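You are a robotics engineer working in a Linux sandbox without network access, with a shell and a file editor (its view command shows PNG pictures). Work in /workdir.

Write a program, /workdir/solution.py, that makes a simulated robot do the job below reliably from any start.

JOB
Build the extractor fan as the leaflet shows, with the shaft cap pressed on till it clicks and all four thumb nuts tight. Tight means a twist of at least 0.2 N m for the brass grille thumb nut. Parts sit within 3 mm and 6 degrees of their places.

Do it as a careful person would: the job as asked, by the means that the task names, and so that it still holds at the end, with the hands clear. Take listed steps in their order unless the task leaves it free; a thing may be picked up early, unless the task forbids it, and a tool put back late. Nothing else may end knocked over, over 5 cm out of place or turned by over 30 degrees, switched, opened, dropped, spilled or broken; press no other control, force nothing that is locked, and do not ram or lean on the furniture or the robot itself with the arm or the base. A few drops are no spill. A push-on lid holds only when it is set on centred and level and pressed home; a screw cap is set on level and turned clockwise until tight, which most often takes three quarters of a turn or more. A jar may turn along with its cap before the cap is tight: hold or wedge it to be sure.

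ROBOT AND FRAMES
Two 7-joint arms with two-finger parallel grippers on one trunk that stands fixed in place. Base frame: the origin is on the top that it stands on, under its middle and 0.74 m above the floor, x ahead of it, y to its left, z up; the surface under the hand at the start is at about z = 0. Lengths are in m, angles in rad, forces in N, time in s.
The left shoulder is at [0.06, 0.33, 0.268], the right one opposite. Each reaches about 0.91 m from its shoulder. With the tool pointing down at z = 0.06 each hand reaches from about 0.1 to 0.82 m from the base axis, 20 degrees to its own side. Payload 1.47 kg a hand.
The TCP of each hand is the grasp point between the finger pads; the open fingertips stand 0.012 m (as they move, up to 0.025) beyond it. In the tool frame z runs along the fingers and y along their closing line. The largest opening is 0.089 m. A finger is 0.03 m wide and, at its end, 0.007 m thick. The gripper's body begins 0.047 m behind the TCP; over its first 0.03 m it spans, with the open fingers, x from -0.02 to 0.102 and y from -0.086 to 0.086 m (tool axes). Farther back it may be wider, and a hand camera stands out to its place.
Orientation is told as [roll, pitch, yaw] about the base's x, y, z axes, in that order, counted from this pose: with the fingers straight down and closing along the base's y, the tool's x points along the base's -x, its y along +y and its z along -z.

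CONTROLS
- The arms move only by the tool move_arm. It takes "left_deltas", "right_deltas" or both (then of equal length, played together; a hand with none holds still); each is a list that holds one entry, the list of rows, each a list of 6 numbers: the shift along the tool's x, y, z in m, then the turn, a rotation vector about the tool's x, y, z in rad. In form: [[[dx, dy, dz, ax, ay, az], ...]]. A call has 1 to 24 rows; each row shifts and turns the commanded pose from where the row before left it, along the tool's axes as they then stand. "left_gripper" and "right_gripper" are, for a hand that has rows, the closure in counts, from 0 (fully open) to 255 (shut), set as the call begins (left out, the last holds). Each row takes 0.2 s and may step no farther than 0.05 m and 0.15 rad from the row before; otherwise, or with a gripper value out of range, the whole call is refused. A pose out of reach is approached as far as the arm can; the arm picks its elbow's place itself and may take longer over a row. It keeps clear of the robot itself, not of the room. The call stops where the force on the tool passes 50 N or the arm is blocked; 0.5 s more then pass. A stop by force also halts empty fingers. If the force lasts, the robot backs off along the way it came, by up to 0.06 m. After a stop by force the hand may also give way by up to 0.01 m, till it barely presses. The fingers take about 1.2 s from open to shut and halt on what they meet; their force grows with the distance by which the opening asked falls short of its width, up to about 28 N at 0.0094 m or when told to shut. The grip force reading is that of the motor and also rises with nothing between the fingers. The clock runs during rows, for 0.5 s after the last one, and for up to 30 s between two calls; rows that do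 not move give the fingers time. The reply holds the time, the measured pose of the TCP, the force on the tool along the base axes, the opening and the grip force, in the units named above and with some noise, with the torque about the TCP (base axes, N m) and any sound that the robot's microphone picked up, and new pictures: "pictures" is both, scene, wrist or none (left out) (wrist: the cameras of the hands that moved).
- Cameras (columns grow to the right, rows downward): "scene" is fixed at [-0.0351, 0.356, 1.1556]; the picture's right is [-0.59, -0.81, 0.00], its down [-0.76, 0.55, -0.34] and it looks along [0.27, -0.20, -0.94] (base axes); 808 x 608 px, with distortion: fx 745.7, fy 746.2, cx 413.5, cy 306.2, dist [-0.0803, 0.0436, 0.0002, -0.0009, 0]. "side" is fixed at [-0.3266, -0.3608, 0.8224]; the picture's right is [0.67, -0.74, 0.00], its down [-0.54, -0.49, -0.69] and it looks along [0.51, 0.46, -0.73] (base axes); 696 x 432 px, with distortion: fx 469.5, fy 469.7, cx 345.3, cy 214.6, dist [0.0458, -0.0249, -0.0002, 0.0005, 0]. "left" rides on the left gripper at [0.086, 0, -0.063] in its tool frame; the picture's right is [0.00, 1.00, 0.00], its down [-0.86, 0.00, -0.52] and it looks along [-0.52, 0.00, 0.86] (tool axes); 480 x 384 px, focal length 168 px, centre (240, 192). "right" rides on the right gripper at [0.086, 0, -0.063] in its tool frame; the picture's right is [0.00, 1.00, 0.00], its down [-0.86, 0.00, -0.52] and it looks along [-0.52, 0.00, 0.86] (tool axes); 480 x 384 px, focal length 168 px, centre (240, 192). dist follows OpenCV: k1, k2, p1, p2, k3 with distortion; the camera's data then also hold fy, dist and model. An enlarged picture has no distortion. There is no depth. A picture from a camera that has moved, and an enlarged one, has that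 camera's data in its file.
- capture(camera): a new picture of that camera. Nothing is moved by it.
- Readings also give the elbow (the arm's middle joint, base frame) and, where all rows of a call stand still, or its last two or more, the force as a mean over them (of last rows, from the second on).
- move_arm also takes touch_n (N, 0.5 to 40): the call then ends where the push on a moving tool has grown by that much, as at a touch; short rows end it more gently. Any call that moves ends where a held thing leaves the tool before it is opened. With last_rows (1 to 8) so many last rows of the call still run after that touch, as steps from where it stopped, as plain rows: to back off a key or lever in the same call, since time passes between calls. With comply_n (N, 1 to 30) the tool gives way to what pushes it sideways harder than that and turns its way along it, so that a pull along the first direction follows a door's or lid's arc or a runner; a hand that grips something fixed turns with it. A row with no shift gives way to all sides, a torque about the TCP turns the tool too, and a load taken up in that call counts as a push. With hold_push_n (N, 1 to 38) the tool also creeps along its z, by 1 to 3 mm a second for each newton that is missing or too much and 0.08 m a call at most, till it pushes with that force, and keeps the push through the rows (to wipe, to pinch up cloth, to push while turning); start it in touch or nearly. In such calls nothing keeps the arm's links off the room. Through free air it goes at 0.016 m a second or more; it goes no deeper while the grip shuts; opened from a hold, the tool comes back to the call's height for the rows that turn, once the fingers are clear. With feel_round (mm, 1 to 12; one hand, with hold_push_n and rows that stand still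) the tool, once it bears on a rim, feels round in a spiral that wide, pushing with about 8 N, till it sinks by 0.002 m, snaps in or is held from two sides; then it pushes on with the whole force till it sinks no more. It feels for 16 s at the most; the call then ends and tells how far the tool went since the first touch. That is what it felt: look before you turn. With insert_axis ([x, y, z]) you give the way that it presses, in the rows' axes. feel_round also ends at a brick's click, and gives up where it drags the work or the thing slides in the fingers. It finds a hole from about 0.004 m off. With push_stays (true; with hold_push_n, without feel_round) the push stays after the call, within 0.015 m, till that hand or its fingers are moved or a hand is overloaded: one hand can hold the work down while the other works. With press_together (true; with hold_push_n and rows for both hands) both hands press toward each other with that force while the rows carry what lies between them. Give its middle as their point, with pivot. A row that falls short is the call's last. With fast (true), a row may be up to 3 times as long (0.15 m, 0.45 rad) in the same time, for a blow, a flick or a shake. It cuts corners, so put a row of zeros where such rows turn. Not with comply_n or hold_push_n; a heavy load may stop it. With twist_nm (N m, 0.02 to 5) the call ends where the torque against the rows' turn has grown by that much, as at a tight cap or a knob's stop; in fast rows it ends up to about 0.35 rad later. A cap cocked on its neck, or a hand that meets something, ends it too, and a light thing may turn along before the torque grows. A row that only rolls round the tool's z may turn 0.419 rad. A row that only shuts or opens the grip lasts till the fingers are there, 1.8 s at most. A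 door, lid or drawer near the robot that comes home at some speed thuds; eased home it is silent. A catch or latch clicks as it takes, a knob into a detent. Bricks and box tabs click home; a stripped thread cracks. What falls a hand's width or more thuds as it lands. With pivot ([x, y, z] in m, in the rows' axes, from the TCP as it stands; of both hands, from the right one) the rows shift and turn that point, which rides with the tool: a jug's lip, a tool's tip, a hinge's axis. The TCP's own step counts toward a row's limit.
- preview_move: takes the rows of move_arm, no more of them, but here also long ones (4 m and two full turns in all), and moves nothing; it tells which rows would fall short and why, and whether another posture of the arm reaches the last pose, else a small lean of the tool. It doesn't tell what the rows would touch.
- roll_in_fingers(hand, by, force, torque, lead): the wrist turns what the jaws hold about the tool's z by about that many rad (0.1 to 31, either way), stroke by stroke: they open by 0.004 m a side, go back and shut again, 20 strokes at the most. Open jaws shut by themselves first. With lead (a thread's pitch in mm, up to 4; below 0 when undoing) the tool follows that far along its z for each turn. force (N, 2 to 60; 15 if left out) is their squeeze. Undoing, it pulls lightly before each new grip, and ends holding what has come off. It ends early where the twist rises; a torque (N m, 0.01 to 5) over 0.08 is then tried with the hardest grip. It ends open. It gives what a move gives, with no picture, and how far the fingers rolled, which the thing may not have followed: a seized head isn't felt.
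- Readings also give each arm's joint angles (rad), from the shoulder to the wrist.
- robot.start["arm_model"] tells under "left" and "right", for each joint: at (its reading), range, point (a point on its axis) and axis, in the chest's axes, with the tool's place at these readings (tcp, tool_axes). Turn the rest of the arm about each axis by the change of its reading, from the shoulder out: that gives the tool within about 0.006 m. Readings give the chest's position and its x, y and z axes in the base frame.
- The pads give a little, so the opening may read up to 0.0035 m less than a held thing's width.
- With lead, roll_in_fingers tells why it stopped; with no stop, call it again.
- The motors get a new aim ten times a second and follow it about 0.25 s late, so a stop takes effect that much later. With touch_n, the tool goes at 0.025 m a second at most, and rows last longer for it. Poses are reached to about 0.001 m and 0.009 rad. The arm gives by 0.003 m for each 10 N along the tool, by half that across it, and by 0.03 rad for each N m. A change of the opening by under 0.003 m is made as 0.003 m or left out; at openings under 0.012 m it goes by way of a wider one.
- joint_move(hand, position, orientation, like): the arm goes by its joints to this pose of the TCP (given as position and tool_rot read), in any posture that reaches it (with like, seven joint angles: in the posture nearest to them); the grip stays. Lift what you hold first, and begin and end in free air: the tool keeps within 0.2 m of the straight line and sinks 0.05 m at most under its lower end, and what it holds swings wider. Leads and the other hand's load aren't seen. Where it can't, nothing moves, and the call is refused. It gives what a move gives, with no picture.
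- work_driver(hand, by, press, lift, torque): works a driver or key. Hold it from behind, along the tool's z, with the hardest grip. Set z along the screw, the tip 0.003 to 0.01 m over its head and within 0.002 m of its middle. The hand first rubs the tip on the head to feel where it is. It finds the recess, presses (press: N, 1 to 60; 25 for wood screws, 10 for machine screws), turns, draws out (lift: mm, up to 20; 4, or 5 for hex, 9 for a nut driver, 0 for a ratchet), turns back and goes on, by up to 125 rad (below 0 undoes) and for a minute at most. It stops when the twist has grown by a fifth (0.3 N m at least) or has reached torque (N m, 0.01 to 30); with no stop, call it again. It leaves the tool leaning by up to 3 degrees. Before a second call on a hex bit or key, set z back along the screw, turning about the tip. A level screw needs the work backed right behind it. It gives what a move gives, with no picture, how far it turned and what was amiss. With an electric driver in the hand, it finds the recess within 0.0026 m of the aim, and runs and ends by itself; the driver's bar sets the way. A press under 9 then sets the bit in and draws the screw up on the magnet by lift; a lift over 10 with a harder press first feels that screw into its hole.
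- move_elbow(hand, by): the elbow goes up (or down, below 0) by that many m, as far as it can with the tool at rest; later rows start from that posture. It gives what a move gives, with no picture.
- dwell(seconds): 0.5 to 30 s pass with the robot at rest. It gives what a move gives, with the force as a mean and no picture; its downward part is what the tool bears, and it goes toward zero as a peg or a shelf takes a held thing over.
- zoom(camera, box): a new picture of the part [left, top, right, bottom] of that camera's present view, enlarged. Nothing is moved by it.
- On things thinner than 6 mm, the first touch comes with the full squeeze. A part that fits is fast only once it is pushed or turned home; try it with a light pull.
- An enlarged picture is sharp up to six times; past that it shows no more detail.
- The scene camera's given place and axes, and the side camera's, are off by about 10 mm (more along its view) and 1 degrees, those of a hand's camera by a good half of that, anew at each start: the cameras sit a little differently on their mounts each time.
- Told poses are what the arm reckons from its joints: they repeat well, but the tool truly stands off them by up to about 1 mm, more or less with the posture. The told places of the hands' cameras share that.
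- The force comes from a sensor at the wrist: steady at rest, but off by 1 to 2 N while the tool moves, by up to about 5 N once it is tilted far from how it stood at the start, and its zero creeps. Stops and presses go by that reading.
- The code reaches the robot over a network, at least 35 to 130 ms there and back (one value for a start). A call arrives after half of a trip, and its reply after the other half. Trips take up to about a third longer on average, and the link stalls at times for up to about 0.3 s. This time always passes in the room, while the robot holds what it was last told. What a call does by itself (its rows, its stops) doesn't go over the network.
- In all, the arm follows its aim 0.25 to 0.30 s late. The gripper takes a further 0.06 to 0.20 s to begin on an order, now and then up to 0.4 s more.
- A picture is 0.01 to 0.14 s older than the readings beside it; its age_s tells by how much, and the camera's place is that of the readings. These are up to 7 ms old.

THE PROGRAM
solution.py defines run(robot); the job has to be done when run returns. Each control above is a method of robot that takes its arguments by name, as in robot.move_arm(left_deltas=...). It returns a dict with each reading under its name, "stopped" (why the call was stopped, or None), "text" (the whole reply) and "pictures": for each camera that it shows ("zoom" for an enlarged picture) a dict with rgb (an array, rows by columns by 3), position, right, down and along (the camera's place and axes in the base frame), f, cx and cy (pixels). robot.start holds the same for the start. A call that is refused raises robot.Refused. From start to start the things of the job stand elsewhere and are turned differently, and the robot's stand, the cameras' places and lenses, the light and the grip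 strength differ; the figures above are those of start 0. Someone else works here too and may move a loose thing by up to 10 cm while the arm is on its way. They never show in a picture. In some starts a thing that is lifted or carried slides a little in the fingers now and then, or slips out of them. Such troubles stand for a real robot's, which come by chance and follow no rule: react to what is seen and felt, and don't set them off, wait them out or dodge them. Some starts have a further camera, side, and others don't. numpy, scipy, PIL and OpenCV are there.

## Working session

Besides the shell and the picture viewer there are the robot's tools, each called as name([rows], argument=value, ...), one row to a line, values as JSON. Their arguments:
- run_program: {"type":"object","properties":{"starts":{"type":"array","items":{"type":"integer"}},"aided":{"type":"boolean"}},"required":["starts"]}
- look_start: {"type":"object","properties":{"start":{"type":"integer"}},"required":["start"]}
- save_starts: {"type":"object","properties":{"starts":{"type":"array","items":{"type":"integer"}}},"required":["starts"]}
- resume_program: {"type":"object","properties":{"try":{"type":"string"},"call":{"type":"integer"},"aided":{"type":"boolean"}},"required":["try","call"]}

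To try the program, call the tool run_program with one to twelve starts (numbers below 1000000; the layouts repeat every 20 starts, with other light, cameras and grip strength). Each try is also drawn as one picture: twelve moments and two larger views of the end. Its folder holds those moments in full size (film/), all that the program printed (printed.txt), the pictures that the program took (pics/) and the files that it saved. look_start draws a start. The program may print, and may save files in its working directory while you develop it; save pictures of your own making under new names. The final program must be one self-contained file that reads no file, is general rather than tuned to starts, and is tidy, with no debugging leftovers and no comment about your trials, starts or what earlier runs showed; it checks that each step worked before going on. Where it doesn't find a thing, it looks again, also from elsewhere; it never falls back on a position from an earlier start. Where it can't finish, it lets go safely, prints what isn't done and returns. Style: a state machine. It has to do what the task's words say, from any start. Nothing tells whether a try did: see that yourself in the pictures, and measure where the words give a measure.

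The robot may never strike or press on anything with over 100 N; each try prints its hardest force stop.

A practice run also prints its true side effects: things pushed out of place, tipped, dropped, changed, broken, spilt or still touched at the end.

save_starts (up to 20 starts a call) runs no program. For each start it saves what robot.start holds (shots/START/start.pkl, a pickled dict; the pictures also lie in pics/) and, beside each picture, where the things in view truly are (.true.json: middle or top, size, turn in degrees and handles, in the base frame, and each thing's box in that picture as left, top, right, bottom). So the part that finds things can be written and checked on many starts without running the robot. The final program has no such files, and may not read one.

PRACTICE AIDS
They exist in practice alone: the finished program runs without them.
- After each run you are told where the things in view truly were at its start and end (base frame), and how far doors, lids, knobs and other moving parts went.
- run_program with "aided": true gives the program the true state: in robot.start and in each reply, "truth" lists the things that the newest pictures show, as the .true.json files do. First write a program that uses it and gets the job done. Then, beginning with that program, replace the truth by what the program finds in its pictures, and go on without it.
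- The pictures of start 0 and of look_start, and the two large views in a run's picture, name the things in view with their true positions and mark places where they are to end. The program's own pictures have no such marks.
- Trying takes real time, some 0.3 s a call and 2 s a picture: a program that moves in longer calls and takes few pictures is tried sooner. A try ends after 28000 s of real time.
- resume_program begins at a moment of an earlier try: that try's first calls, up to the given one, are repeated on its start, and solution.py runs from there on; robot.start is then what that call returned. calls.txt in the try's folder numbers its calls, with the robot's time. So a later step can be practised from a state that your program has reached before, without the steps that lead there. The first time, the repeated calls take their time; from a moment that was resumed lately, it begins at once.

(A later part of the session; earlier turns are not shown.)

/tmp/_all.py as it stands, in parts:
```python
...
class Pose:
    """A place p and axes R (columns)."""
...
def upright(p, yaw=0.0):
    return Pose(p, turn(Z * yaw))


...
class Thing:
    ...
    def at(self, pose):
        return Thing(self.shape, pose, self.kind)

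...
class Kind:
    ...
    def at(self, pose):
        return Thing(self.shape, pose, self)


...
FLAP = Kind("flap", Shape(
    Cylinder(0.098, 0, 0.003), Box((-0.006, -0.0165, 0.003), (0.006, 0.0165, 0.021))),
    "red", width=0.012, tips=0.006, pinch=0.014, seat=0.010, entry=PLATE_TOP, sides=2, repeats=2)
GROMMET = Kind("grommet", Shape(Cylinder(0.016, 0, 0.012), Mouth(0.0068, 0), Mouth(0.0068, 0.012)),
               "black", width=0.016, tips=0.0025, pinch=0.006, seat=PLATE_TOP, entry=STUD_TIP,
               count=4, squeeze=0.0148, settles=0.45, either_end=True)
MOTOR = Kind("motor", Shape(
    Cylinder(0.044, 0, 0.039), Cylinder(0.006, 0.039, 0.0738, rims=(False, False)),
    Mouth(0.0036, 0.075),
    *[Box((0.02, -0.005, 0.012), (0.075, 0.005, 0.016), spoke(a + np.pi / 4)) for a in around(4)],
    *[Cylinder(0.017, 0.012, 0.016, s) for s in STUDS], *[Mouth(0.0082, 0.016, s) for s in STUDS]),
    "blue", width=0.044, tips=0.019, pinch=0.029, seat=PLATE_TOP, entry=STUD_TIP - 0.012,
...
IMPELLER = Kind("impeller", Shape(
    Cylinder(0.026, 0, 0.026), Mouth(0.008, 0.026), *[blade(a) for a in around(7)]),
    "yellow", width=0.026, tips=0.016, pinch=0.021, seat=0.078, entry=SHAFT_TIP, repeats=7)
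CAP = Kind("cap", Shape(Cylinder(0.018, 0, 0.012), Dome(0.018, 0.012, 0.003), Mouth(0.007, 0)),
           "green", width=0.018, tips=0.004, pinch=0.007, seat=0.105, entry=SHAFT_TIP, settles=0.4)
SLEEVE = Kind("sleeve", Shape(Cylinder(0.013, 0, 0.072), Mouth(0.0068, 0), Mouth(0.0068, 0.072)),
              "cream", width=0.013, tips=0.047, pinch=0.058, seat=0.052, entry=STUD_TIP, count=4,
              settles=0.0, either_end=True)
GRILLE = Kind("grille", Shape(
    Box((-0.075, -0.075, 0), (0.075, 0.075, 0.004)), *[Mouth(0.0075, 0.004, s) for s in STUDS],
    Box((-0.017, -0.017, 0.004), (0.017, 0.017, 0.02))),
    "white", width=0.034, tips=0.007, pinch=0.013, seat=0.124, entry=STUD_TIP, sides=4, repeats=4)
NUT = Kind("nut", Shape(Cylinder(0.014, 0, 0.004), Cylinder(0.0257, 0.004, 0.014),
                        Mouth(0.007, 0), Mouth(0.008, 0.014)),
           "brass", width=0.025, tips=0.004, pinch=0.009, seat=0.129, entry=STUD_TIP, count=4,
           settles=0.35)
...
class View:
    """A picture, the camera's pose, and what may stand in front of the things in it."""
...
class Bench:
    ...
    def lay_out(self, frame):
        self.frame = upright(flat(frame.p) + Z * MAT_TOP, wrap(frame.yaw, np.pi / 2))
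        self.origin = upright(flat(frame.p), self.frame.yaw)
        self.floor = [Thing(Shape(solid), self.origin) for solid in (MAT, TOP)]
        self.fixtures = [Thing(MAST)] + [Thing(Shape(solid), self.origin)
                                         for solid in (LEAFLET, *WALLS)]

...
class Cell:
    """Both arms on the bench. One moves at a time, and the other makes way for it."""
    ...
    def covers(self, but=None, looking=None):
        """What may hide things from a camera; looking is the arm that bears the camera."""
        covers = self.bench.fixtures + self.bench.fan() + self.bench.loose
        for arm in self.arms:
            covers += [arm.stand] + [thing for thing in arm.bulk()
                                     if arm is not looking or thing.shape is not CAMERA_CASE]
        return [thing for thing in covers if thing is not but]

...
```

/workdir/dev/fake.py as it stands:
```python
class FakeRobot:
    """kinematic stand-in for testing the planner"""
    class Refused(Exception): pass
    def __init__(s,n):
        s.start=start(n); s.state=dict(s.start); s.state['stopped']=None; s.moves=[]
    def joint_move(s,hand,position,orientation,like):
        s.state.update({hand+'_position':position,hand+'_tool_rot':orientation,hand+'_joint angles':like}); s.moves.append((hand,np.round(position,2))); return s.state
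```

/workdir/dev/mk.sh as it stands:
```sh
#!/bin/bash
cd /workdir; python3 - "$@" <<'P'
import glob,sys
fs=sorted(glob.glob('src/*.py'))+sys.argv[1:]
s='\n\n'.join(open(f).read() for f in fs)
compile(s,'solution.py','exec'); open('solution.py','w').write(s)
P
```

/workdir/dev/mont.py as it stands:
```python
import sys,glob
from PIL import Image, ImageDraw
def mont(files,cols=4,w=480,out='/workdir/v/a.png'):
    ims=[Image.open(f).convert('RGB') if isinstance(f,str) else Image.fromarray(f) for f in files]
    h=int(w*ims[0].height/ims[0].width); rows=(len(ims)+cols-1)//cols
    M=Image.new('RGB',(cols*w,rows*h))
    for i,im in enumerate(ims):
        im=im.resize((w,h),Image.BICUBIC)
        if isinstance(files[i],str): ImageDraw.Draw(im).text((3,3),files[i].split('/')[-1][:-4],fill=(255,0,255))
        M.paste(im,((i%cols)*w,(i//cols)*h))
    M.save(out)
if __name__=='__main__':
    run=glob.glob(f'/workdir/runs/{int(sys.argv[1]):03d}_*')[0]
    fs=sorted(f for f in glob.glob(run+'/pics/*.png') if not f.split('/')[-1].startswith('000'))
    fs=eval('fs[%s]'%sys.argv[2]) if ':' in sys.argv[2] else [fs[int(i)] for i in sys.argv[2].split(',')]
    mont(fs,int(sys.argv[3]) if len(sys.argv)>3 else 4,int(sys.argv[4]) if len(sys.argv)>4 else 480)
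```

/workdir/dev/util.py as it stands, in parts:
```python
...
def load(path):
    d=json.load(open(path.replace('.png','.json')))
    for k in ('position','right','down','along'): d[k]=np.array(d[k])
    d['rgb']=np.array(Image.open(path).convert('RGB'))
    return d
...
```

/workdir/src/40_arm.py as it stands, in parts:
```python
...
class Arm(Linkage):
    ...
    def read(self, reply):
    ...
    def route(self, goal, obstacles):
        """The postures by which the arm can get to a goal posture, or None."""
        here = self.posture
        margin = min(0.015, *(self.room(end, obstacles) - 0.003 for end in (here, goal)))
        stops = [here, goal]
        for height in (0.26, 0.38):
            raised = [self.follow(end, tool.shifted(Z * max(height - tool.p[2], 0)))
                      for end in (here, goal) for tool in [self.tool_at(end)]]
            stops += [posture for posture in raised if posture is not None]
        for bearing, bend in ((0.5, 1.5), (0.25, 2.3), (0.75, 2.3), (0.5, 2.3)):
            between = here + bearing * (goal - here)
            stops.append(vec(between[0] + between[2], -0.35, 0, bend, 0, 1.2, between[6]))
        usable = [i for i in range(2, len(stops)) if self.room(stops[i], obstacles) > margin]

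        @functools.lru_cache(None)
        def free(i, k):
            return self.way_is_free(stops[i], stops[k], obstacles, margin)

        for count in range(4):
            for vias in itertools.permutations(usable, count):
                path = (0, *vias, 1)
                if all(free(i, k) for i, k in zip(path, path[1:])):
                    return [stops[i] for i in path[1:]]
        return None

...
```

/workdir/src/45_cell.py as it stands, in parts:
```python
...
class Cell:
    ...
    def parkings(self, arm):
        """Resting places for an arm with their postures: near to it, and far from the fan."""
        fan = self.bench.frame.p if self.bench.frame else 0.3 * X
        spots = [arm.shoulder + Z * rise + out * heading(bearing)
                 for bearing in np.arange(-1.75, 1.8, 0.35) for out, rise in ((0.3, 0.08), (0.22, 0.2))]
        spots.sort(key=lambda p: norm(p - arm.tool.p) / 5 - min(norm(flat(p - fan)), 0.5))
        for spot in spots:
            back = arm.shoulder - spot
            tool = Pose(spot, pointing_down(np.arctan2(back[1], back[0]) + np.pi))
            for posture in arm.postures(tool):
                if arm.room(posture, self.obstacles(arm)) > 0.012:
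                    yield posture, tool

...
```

```bash
cd /workdir && python3 - <<'E'
s=open('src/45_cell.py').read()
s=s.replace('np.arctan2(back[1], back[0]) + np.pi)','np.arctan2(back[1], back[0]))')
open('src/45_cell.py','w').write(s)
s=open('src/40_arm.py').read()
s=s.replace('if all(free(i, k) for i, k in zip(path, path[1:])):','if all(free(*sorted(leg)) for leg in zip(path, path[1:])):')
open('src/40_arm.py','w').write(s)
E
python3 /tmp/m.py
```

```text
0 6 6 14 r left(10) l l l l L L L R L L L L L L L L R L L L 47 14.6
1 6 6 14 r left(11) l l l l L L left(3) R L L L L L L L L right(5) L L L 44 23.7
2 6 6 13 r r r r l l L L R R L L L L L R L L R L L R 44 4.2
3 5 6 13 r r r r l l L L R R R L L L R R R R R L L R 35 2.7
4 6 6 13 r r r r l l L L R R L L L L R R R R R L L R 40 3.2
5 6 6 15 r r l l l l L L L R L L L L L R R R R L L R 41 3.3
6 6 6 15 r left(2) l l l l L L L R L L L L R R R R R L L R 44 4.7
7 5 6 13 r r r r l l L L R R R L R R R R R R R L L R 42 3.0
8 6 6 15 r left(2) l l l l L L L R L L L L L L left(7) L R L L L 52 13.1
9 6 6 15 r left(2) l l l l L L L R L L L L L L L L R L L R 43 5.3
10 6 6 13 r r r r l l L L R R L L R L L R R R R L L R 42 3.2
11 6 5 12 r r r r l l L L R R L L left(8) L R R R R R L L R 40 11.5
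12 6 6 15 r r l l l l L L L R L L L L L R R R R L L R 42 3.4
13 6 5 12 r r r r l l L L R R L L L L L R R R R L L R 39 3.4
14 6 6 15 r r l l l l L L L R L L L L R R R R R L L R 38 2.9
15 6 6 13 r r r r l l L L R R R L L L L R R R R L L R 41 3.6
16 6 6 14 r r l l l l L L L R L L L L L R R R R L L R 43 2.9
17 6 6 13 r r l l l l L L L R L L L L L L L L L L L L 43 3.2
18 6 6 15 r r l l l l L L L R L L L L L R R R R L L R 41 2.9
19 6 6 13 r r r r l l L L R R L L L L L R R R R L L R 41 3.3
```

```bash
cd /workdir && dev/mk.sh dev/collect.py
```

```text
(no output)
```

run_program(starts=[24,25,28,29], aided=true)

```text
start 24: the program ran to its end; ended at 104 s after 101 calls; force stops 0; side effects: none; picture: runs/013_start24/film.png
truly, at the start (base frame, m): red draft flap middle [0.455, 0.22, 0.02], turned -90.0 degrees; fan motor middle [0.477, 0.437, 0.047], turned -35.0 degrees; yellow impeller middle [0.46, -0.09, 0.022], turned -90.0 degrees; white fan grille middle [0.474, -0.243, 0.019], turned -93.0 degrees; rubber grommet middle [0.379, 0.22, 0.015], turned -11.0 degrees; cream spacer sleeve middle [0.31, 0.29, 0.045], turned -90.0 degrees; rubber grommet middle [0.09, 0.171, 0.006], turned -76.0 degrees; cream spacer sleeve middle [0.24, 0.29, 0.045], turned -90.0 degrees; rubber grommet middle [0.376, -0.125, 0.015], turned -157.0 degrees; cream spacer sleeve middle [0.31, -0.17, 0.045], turned -90.0 degrees; rubber grommet middle [0.141, -0.138, 0.006], turned -122.0 degrees; cream spacer sleeve middle [0.24, -0.17, 0.045], turned -90.0 degrees; green shaft cap middle [0.284, -0.373, 0.009], turned 5.0 degrees; brass grille thumb nut middle [0.31, 0.328, 0.016], turned -74.0 degrees; brass grille thumb nut middle [0.215, 0.399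, 0.016], turned 96.0 degrees; brass grille thumb nut middle [0.268, -0.39, 0.007], turned -122.0 degrees
truly, at the end (base frame, m): red draft flap middle [0.455, 0.22, 0.02], turned -90.0 degrees; fan motor middle [0.477, 0.437, 0.047], turned -35.0 degrees; yellow impeller middle [0.46, -0.09, 0.022], turned -90.0 degrees; white fan grille middle [0.474, -0.243, 0.019], turned -93.0 degrees; rubber grommet middle [0.379, 0.22, 0.015], turned -11.0 degrees; cream spacer sleeve middle [0.31, 0.29, 0.045], turned -90.0 degrees; rubber grommet middle [0.09, 0.171, 0.006], turned -76.0 degrees; cream spacer sleeve middle [0.24, 0.29, 0.045], turned -90.0 degrees; rubber grommet middle [0.376, -0.125, 0.015], turned -157.0 degrees; cream spacer sleeve middle [0.31, -0.17, 0.045], turned -90.0 degrees; rubber grommet middle [0.141, -0.138, 0.006], turned -122.0 degrees; cream spacer sleeve middle [0.24, -0.17, 0.045], turned -90.0 degrees; green shaft cap middle [0.284, -0.373, 0.009], turned 5.0 degrees; brass grille thumb nut middle [0.31, 0.328, 0.016], turned -74.0 degrees; brass grille thumb nut middle [0.215, 0.399, 0.016], turned 96.0 degrees; brass grille thumb nut middle [0.268, -0.39, 0.007], turned -122.0 degrees
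frame [0.32552618 0.04957944 0.009     ]
left 6 0.3100700550218966 [-0.00048785  0.00078597 -0.00467832] [0.00243367 0.00296318 0.00110169] [0.32969333 0.05995932 0.009     ] 0.005673662889264186 18.483160257339478
right 6 0.3441487039229978 [ 0.00563535  0.00496281 -0.00287983] [-0.00146159  0.0123377   0.00635855] [0.32953647 0.05963584 0.009     ] 0.0031443565791534622 41.28481197357178
survey 0.08 -0.3 ('right', array([ 0.4104, -0.2399,  0.2496]), array([ 0.258, -0.379, -0.007,  2.353,  0.   ,  1.168,  2.344])) 46.114306688308716
survey -0.15 -0.25 ('right', array([ 0.1801, -0.191 ,  0.25  ]), array([ 0.791, -1.119,  0.044,  2.759,  0.038,  1.497,  2.377])) 47.98670744895935
survey 0.05 0 ('right', array([0.3799, 0.0601, 0.2493]), array([ 1.497,  0.129, -0.648,  1.854,  0.082,  1.189,  2.916])) 50.810385942459106
survey -0.15 0.1 ('right', array([0.179 , 0.1597, 0.2502]), array([ 1.3  ,  0.099,  0.033,  1.857, -0.007,  1.183,  2.911])) 55.423383712768555
survey 0.08 0.3 ('left', array([0.4091, 0.3595, 0.2499]), array([-8.400e-02, -4.220e-01,  0.000e+00,  2.389e+00, -2.000e-03,
        1.173e+00,  4.400e-01])) 61.68452763557434
survey -0.1 0.35 ('left', array([0.2286, 0.4093, 0.2498]), array([-0.429, -1.101, -0.005,  2.754, -0.005,  1.487,  0.093])) 63.47671842575073
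done 126.38551950454712

start 25: the program ran to its end; ended at 108 s after 101 calls; force stops 0; side effects: none; picture: runs/013_start25/film.png
truly, at the start (base frame, m): red draft flap middle [0.455, 0.27, 0.02], turned -90.0 degrees; fan motor middle [0.537, 0.415, 0.045], turned 17.0 degrees; yellow impeller middle [0.46, -0.04, 0.022], turned -90.0 degrees; white fan grille middle [0.507, -0.199, 0.019], turned -84.0 degrees; rubber grommet middle [0.498, 0.193, 0.015], turned 139.0 degrees; cream spacer sleeve middle [0.31, 0.34, 0.045], turned -90.0 degrees; rubber grommet middle [0.182, 0.251, 0.006], turned -15.0 degrees; cream spacer sleeve middle [0.24, 0.34, 0.045], turned -90.0 degrees; rubber grommet middle [0.342, -0.055, 0.015], turned -70.0 degrees; cream spacer sleeve middle [0.31, -0.12, 0.045], turned -90.0 degrees; rubber grommet middle [0.249, -0.079, 0.015], turned 40.0 degrees; cream spacer sleeve middle [0.24, -0.12, 0.045], turned -90.0 degrees; green shaft cap middle [0.316, -0.33, 0.008], turned 20.0 degrees; brass grille thumb nut middle [0.169, 0.338, 0.007], turned -174.0 degrees; brass grille thumb nut middle [0.312, 0.514, 0.007], turned 149.0 degrees; brass grille thumb nut middle [0.318, -0.262, 0.016], turned 119.0 degrees
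truly, at the end (base frame, m): red draft flap middle [0.455, 0.27, 0.02], turned -90.0 degrees; fan motor middle [0.537, 0.415, 0.045], turned 17.0 degrees; yellow impeller middle [0.46, -0.04, 0.022], turned -90.0 degrees; white fan grille middle [0.507, -0.199, 0.019], turned -84.0 degrees; rubber grommet middle [0.498, 0.193, 0.015], turned 139.0 degrees; cream spacer sleeve middle [0.31, 0.34, 0.045], turned -90.0 degrees; rubber grommet middle [0.182, 0.251, 0.006], turned -15.0 degrees; cream spacer sleeve middle [0.24, 0.34, 0.045], turned -90.0 degrees; rubber grommet middle [0.342, -0.055, 0.015], turned -70.0 degrees; cream spacer sleeve middle [0.31, -0.12, 0.045], turned -90.0 degrees; rubber grommet middle [0.249, -0.079, 0.015], turned 40.0 degrees; cream spacer sleeve middle [0.24, -0.12, 0.045], turned -90.0 degrees; green shaft cap middle [0.316, -0.33, 0.008], turned 20.0 degrees; brass grille thumb nut middle [0.169, 0.338, 0.007], turned -174.0 degrees; brass grille thumb nut middle [0.312, 0.514, 0.007], turned 149.0 degrees; brass grille thumb nut middle [0.318, -0.262, 0.016], turned 119.0 degrees
frame [0.33671328 0.1024932  0.009     ]
left 6 0.26246530158918324 [-0.00188488  0.00175014 -0.00072118] [-0.0040849  -0.00338099 -0.00253778] [0.33025951 0.11015484 0.009     ] 0.0013582164416295894 19.678346395492554
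right 6 0.39866557630125876 [ 0.00087826  0.00071421 -0.01103804] [-0.01389698  0.00265633  0.00164674] [0.32926887 0.11042785 0.009     ] 0.005372239940433565 46.219072580337524
survey 0.08 -0.3 ('right', array([ 0.4109, -0.1902,  0.2495]), array([ 0.363, -0.323,  0.016,  2.306,  0.005,  1.159,  1.422])) 49.078943967819214
survey -0.15 -0.25 ('right', array([ 0.1802, -0.1406,  0.2498]), array([-0.264, -1.428,  0.696,  2.608,  0.717,  1.836,  1.651])) 51.57764554023743
survey 0.05 0 ('left', array([0.379 , 0.1102, 0.25  ]), array([ 0.567, -0.291,  0.035,  2.276,  0.007,  1.155,  2.688])) 55.49403405189514
survey -0.15 0.1 ('left', array([0.1785, 0.2095, 0.2497]), array([ 0.733, -1.182,  0.038,  2.777,  0.035,  1.546,  2.316])) 57.805683612823486
survey 0.08 0.3 ('left', array([0.4082, 0.4113, 0.2502]), array([-0.239, -0.394,  0.007,  2.363,  0.005,  1.173,  1.335])) 60.03003239631653
survey -0.1 0.35 ('left', array([0.2269, 0.4601, 0.2497]), array([-6.600e-01, -9.880e-01, -2.000e-03,  2.714e+00,  0.000e+00,
        1.412e+00,  9.090e-01])) 61.87348747253418
done 129.59467935562134

start 28: the program ran to its end; ended at 129 s after 105 calls; force stops 0; side effects: none; picture: runs/013_start28/film.png
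truly, at the start (base frame, m): red draft flap middle [0.405, 0.27, 0.02], turned -90.0 degrees; fan motor middle [0.421, 0.461, 0.047], turned -25.0 degrees; yellow impeller middle [0.41, -0.04, 0.022], turned -90.0 degrees; white fan grille middle [0.456, -0.22, 0.019], turned 142.0 degrees; rubber grommet middle [0.448, 0.088, 0.015], turned -144.0 degrees; cream spacer sleeve middle [0.26, 0.34, 0.045], turned -90.0 degrees; rubber grommet middle [0.11, 0.215, 0.006], turned 54.0 degrees; cream spacer sleeve middle [0.19, 0.34, 0.045], turned -90.0 degrees; rubber grommet middle [0.338, -0.047, 0.015], turned -87.0 degrees; cream spacer sleeve middle [0.26, -0.12, 0.045], turned -90.0 degrees; rubber grommet middle [0.136, 0.252, 0.009], turned -95.0 degrees; cream spacer sleeve middle [0.19, -0.12, 0.045], turned -90.0 degrees; green shaft cap middle [0.267, -0.317, 0.008], turned 11.0 degrees; brass grille thumb nut middle [0.179, 0.477, 0.016], turned -97.0 degrees; brass grille thumb nut middle [0.229, -0.155, 0.016], turned 85.0 degrees; brass grille thumb nut middle [0.131, -0.165, 0.007], turned 173.0 degrees
truly, at the end (base frame, m): red draft flap middle [0.405, 0.27, 0.02], turned -90.0 degrees; fan motor middle [0.421, 0.461, 0.047], turned -25.0 degrees; yellow impeller middle [0.41, -0.04, 0.022], turned -90.0 degrees; white fan grille middle [0.456, -0.22, 0.019], turned 142.0 degrees; rubber grommet middle [0.448, 0.088, 0.015], turned -144.0 degrees; cream spacer sleeve middle [0.26, 0.34, 0.045], turned -90.0 degrees; rubber grommet middle [0.11, 0.215, 0.006], turned 54.0 degrees; cream spacer sleeve middle [0.19, 0.34, 0.045], turned -90.0 degrees; rubber grommet middle [0.338, -0.047, 0.015], turned -87.0 degrees; cream spacer sleeve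 middle [0.26, -0.12, 0.045], turned -90.0 degrees; rubber grommet middle [0.136, 0.252, 0.009], turned -95.0 degrees; cream spacer sleeve middle [0.19, -0.12, 0.045], turned -90.0 degrees; green shaft cap middle [0.267, -0.317, 0.008], turned 11.0 degrees; brass grille thumb nut middle [0.179, 0.477, 0.016], turned -97.0 degrees; brass grille thumb nut middle [0.105, 0.456, 0.007], turned 110.0 degrees; brass grille thumb nut middle [0.229, -0.155, 0.016], turned 85.0 degrees
frame [0.27495191 0.10953992 0.009     ]
left 6 0.13137291515028704 [-0.00147615 -0.00173245  0.00244577] [-0.00043092 -0.00091173 -0.000273  ] [0.27953522 0.10975435 0.009     ] 0.005364076148493879 19.60191822052002
right 6 0.35816587884591583 [ 0.001245    0.0030921  -0.00271223] [-0.00437669 -0.00455759 -0.00314212] [0.27988186 0.10961953 0.009     ] -0.002736324777500187 47.76084494590759
survey 0.08 -0.3 ('right', array([ 0.3589, -0.1904,  0.2494]), array([ 0.401, -0.499,  0.031,  2.447,  0.016,  1.19 ,  2.519])) 50.99610209465027
survey -0.15 -0.25 ('left', array([ 0.1286, -0.1401,  0.2497]), array([1.203, 0.009, 0.222, 1.967, 0.   , 1.171, 2.471])) 60.08148670196533
survey 0.05 0 ('left', array([0.3299, 0.1086, 0.2499]), array([ 0.644, -0.422,  0.038,  2.386,  0.016,  1.182,  2.766])) 62.653135538101196
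survey -0.15 0.1 ('left', array([0.13  , 0.2097, 0.25  ]), array([ 1.005, -1.328,  0.019,  2.812,  0.019,  1.656,  0.485])) 66.98274779319763
survey 0.08 0.3 ('left', array([0.3614, 0.4097, 0.25  ]), array([-0.255, -0.564, -0.003,  2.491,  0.   ,  1.215, -0.785])) 70.07428669929504
survey -0.1 0.35 ('left', array([0.1808, 0.4595, 0.2505]), array([-0.859, -1.147,  0.019,  2.766,  0.023,  1.518, -1.377])) 72.22390699386597
start only {'name': 'brass grille thumb nut', 'centre': [0.131, -0.165, 0.007], 'size': [0.026, 0.026, 0.014], 'yaw': 173.0, 'tilt': 0, 'foot_top_z': [0.0, 0.014]}
done 153.66137647628784

start 29: the program ran to its end; ended at 122 s after 108 calls; force stops 0; side effects: none; picture: runs/013_start29/film.png
truly, at the start (base frame, m): red draft flap middle [0.377, 0.33, 0.02], turned -176.0 degrees; fan motor middle [0.391, 0.47, 0.047], turned 98.0 degrees; yellow impeller middle [0.41, -0.04, 0.022], turned -90.0 degrees; white fan grille middle [0.415, -0.229, 0.019], turned 123.0 degrees; rubber grommet middle [0.464, 0.172, 0.015], turned 177.0 degrees; cream spacer sleeve middle [0.26, 0.34, 0.045], turned -90.0 degrees; rubber grommet middle [0.227, 0.26, 0.015], turned 18.0 degrees; cream spacer sleeve middle [0.19, 0.34, 0.045], turned -90.0 degrees; rubber grommet middle [0.435, 0.057, 0.015], turned 100.0 degrees; cream spacer sleeve middle [0.26, -0.12, 0.045], turned -90.0 degrees; rubber grommet middle [0.1, -0.069, 0.006], turned 27.0 degrees; cream spacer sleeve middle [0.19, -0.12, 0.045], turned -90.0 degrees; green shaft cap middle [0.245, -0.37, 0.008], turned 173.0 degrees; brass grille thumb nut middle [0.199, 0.468, 0.016], turned 107.0 degrees; brass grille thumb nut middle [0.254, 0.435, 0.016], turned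 87.0 degrees; brass grille thumb nut middle [0.249, -0.289, 0.012], turned 22.0 degrees
truly, at the end (base frame, m): red draft flap middle [0.377, 0.33, 0.02], turned -176.0 degrees; fan motor middle [0.391, 0.47, 0.047], turned 98.0 degrees; yellow impeller middle [0.41, -0.04, 0.022], turned -90.0 degrees; white fan grille middle [0.415, -0.229, 0.019], turned 123.0 degrees; rubber grommet middle [0.464, 0.172, 0.015], turned 177.0 degrees; cream spacer sleeve middle [0.26, 0.34, 0.045], turned -90.0 degrees; rubber grommet middle [0.227, 0.26, 0.015], turned 18.0 degrees; cream spacer sleeve middle [0.19, 0.34, 0.045], turned -90.0 degrees; rubber grommet middle [0.435, 0.057, 0.015], turned 100.0 degrees; cream spacer sleeve middle [0.26, -0.12, 0.045], turned -90.0 degrees; rubber grommet middle [0.1, -0.069, 0.006], turned 27.0 degrees; cream spacer sleeve middle [0.19, -0.12, 0.045], turned -90.0 degrees; green shaft cap middle [0.245, -0.37, 0.008], turned 173.0 degrees; brass grille thumb nut middle [0.199, 0.468, 0.016], turned 107.0 degrees; brass grille thumb nut middle [0.254, 0.435, 0.016], turned 87.0 degrees; brass grille thumb nut middle [0.249, -0.289, 0.012], turned 22.0 degrees
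frame [0.28139444 0.09509881 0.009     ]
left 6 0.3677433692745931 [0.00110485 0.0004023  0.00864918] [ 0.00624733 -0.00232047 -0.00147855] [0.28023863 0.11135492 0.009     ] 0.0006900381752146245 19.103806018829346
right 6 0.30135381473938877 [ 0.00547358 -0.00572857  0.00328097] [1.30632434e-02 4.98598190e-04 5.60701808e-05] [0.28038415 0.11005604 0.009     ] 0.004259955390055414 46.854177951812744
survey 0.08 -0.3 ('right', array([ 0.3613, -0.1891,  0.2496]), array([ 0.4  , -0.482,  0.033,  2.433,  0.014,  1.192,  2.517])) 49.98060941696167
survey -0.15 -0.25 ('left', array([ 0.1315, -0.1402,  0.2501]), array([1.194e+00, 9.000e-03, 2.250e-01, 1.967e+00, 2.000e-03, 1.169e+00,
       2.464e+00])) 58.97599124908447
survey 0.05 0 ('left', array([0.3305, 0.1096, 0.2496]), array([ 0.637, -0.428,  0.04 ,  2.391,  0.019,  1.175,  2.763])) 61.35408616065979
survey -0.15 0.1 ('left', array([0.13  , 0.2095, 0.2501]), array([ 1.03 , -1.326,  0.009,  2.81 ,  0.009,  1.655, -0.539])) 66.62890672683716
survey 0.08 0.3 ('left', array([0.3587, 0.4104, 0.25  ]), array([-0.23 , -0.572, -0.03 ,  2.496, -0.012,  1.218, -1.82 ])) 69.54160976409912
survey -0.1 0.35 ('left', array([0.1784, 0.4597, 0.2497]), array([-0.763, -1.154, -0.049,  2.77 , -0.038,  1.524, -2.349])) 71.09136652946472
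done 147.30496168136597
```

```bash
cd /workdir; cat > dev/data.py <<'E'
class _R: pass
def load_run(path):
    D=pickle.load(open(path+'/log.pkl','rb')); r=_R(); r.start=D['start']; c=Cell(r); c.bench.lay_out(upright(*D['frame']))
    for a,m in zip(c.arms,D['mounts']): a.mount=Pose(*m)
    D['cell']=c; return D
def set_view(D,e):
    c=D['cell']
    for a,(p,R,q,o) in zip(c.arms,e['arms']): a.tool,a.posture,a.opening=Pose(p,R),q,o
    arm=c.arms[e['hand']=='right']
    return View(e['pic'],arm.mount,c.covers(looking=arm),arm.gains)
KIND={'red draft flap':FLAP,'fan motor':MOTOR,'yellow impeller':IMPELLER,'white fan grille':GRILLE,'rubber grommet':GROMMET,'cream spacer sleeve':SLEEVE,'green shaft cap':CAP,'brass grille thumb nut':NUT}
def true_thing(t):
    k=KIND[t['name']]; return k.at(upright((t['centre'][0],t['centre'][1],t['foot_top_z'][0]),np.radians(t['yaw']+90)))
E
cat > /tmp/m.py <<'E'
exec(open('/workdir/dev/lib.py').read()); exec(open('/workdir/dev/data.py').read())
ims=[]
for s in (24,28):
    D=load_run(f'/workdir/runs/013_start{s}')
    ims+=[e['pic']['rgb'] for e in D['log'] if e['tag']=='wide'][:6]
mont(ims,4,480)
ims=[]
for s in (24,25,28,29):
    D=load_run(f'/workdir/runs/013_start{s}')
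    ims+=[e['pic']['rgb'] for e in D['log'] if e['tag']=='part']
print(len(ims)); mont(ims,10,200,'/workdir/v/b.png')
E
python3 /tmp/m.py
```

```text
89
```

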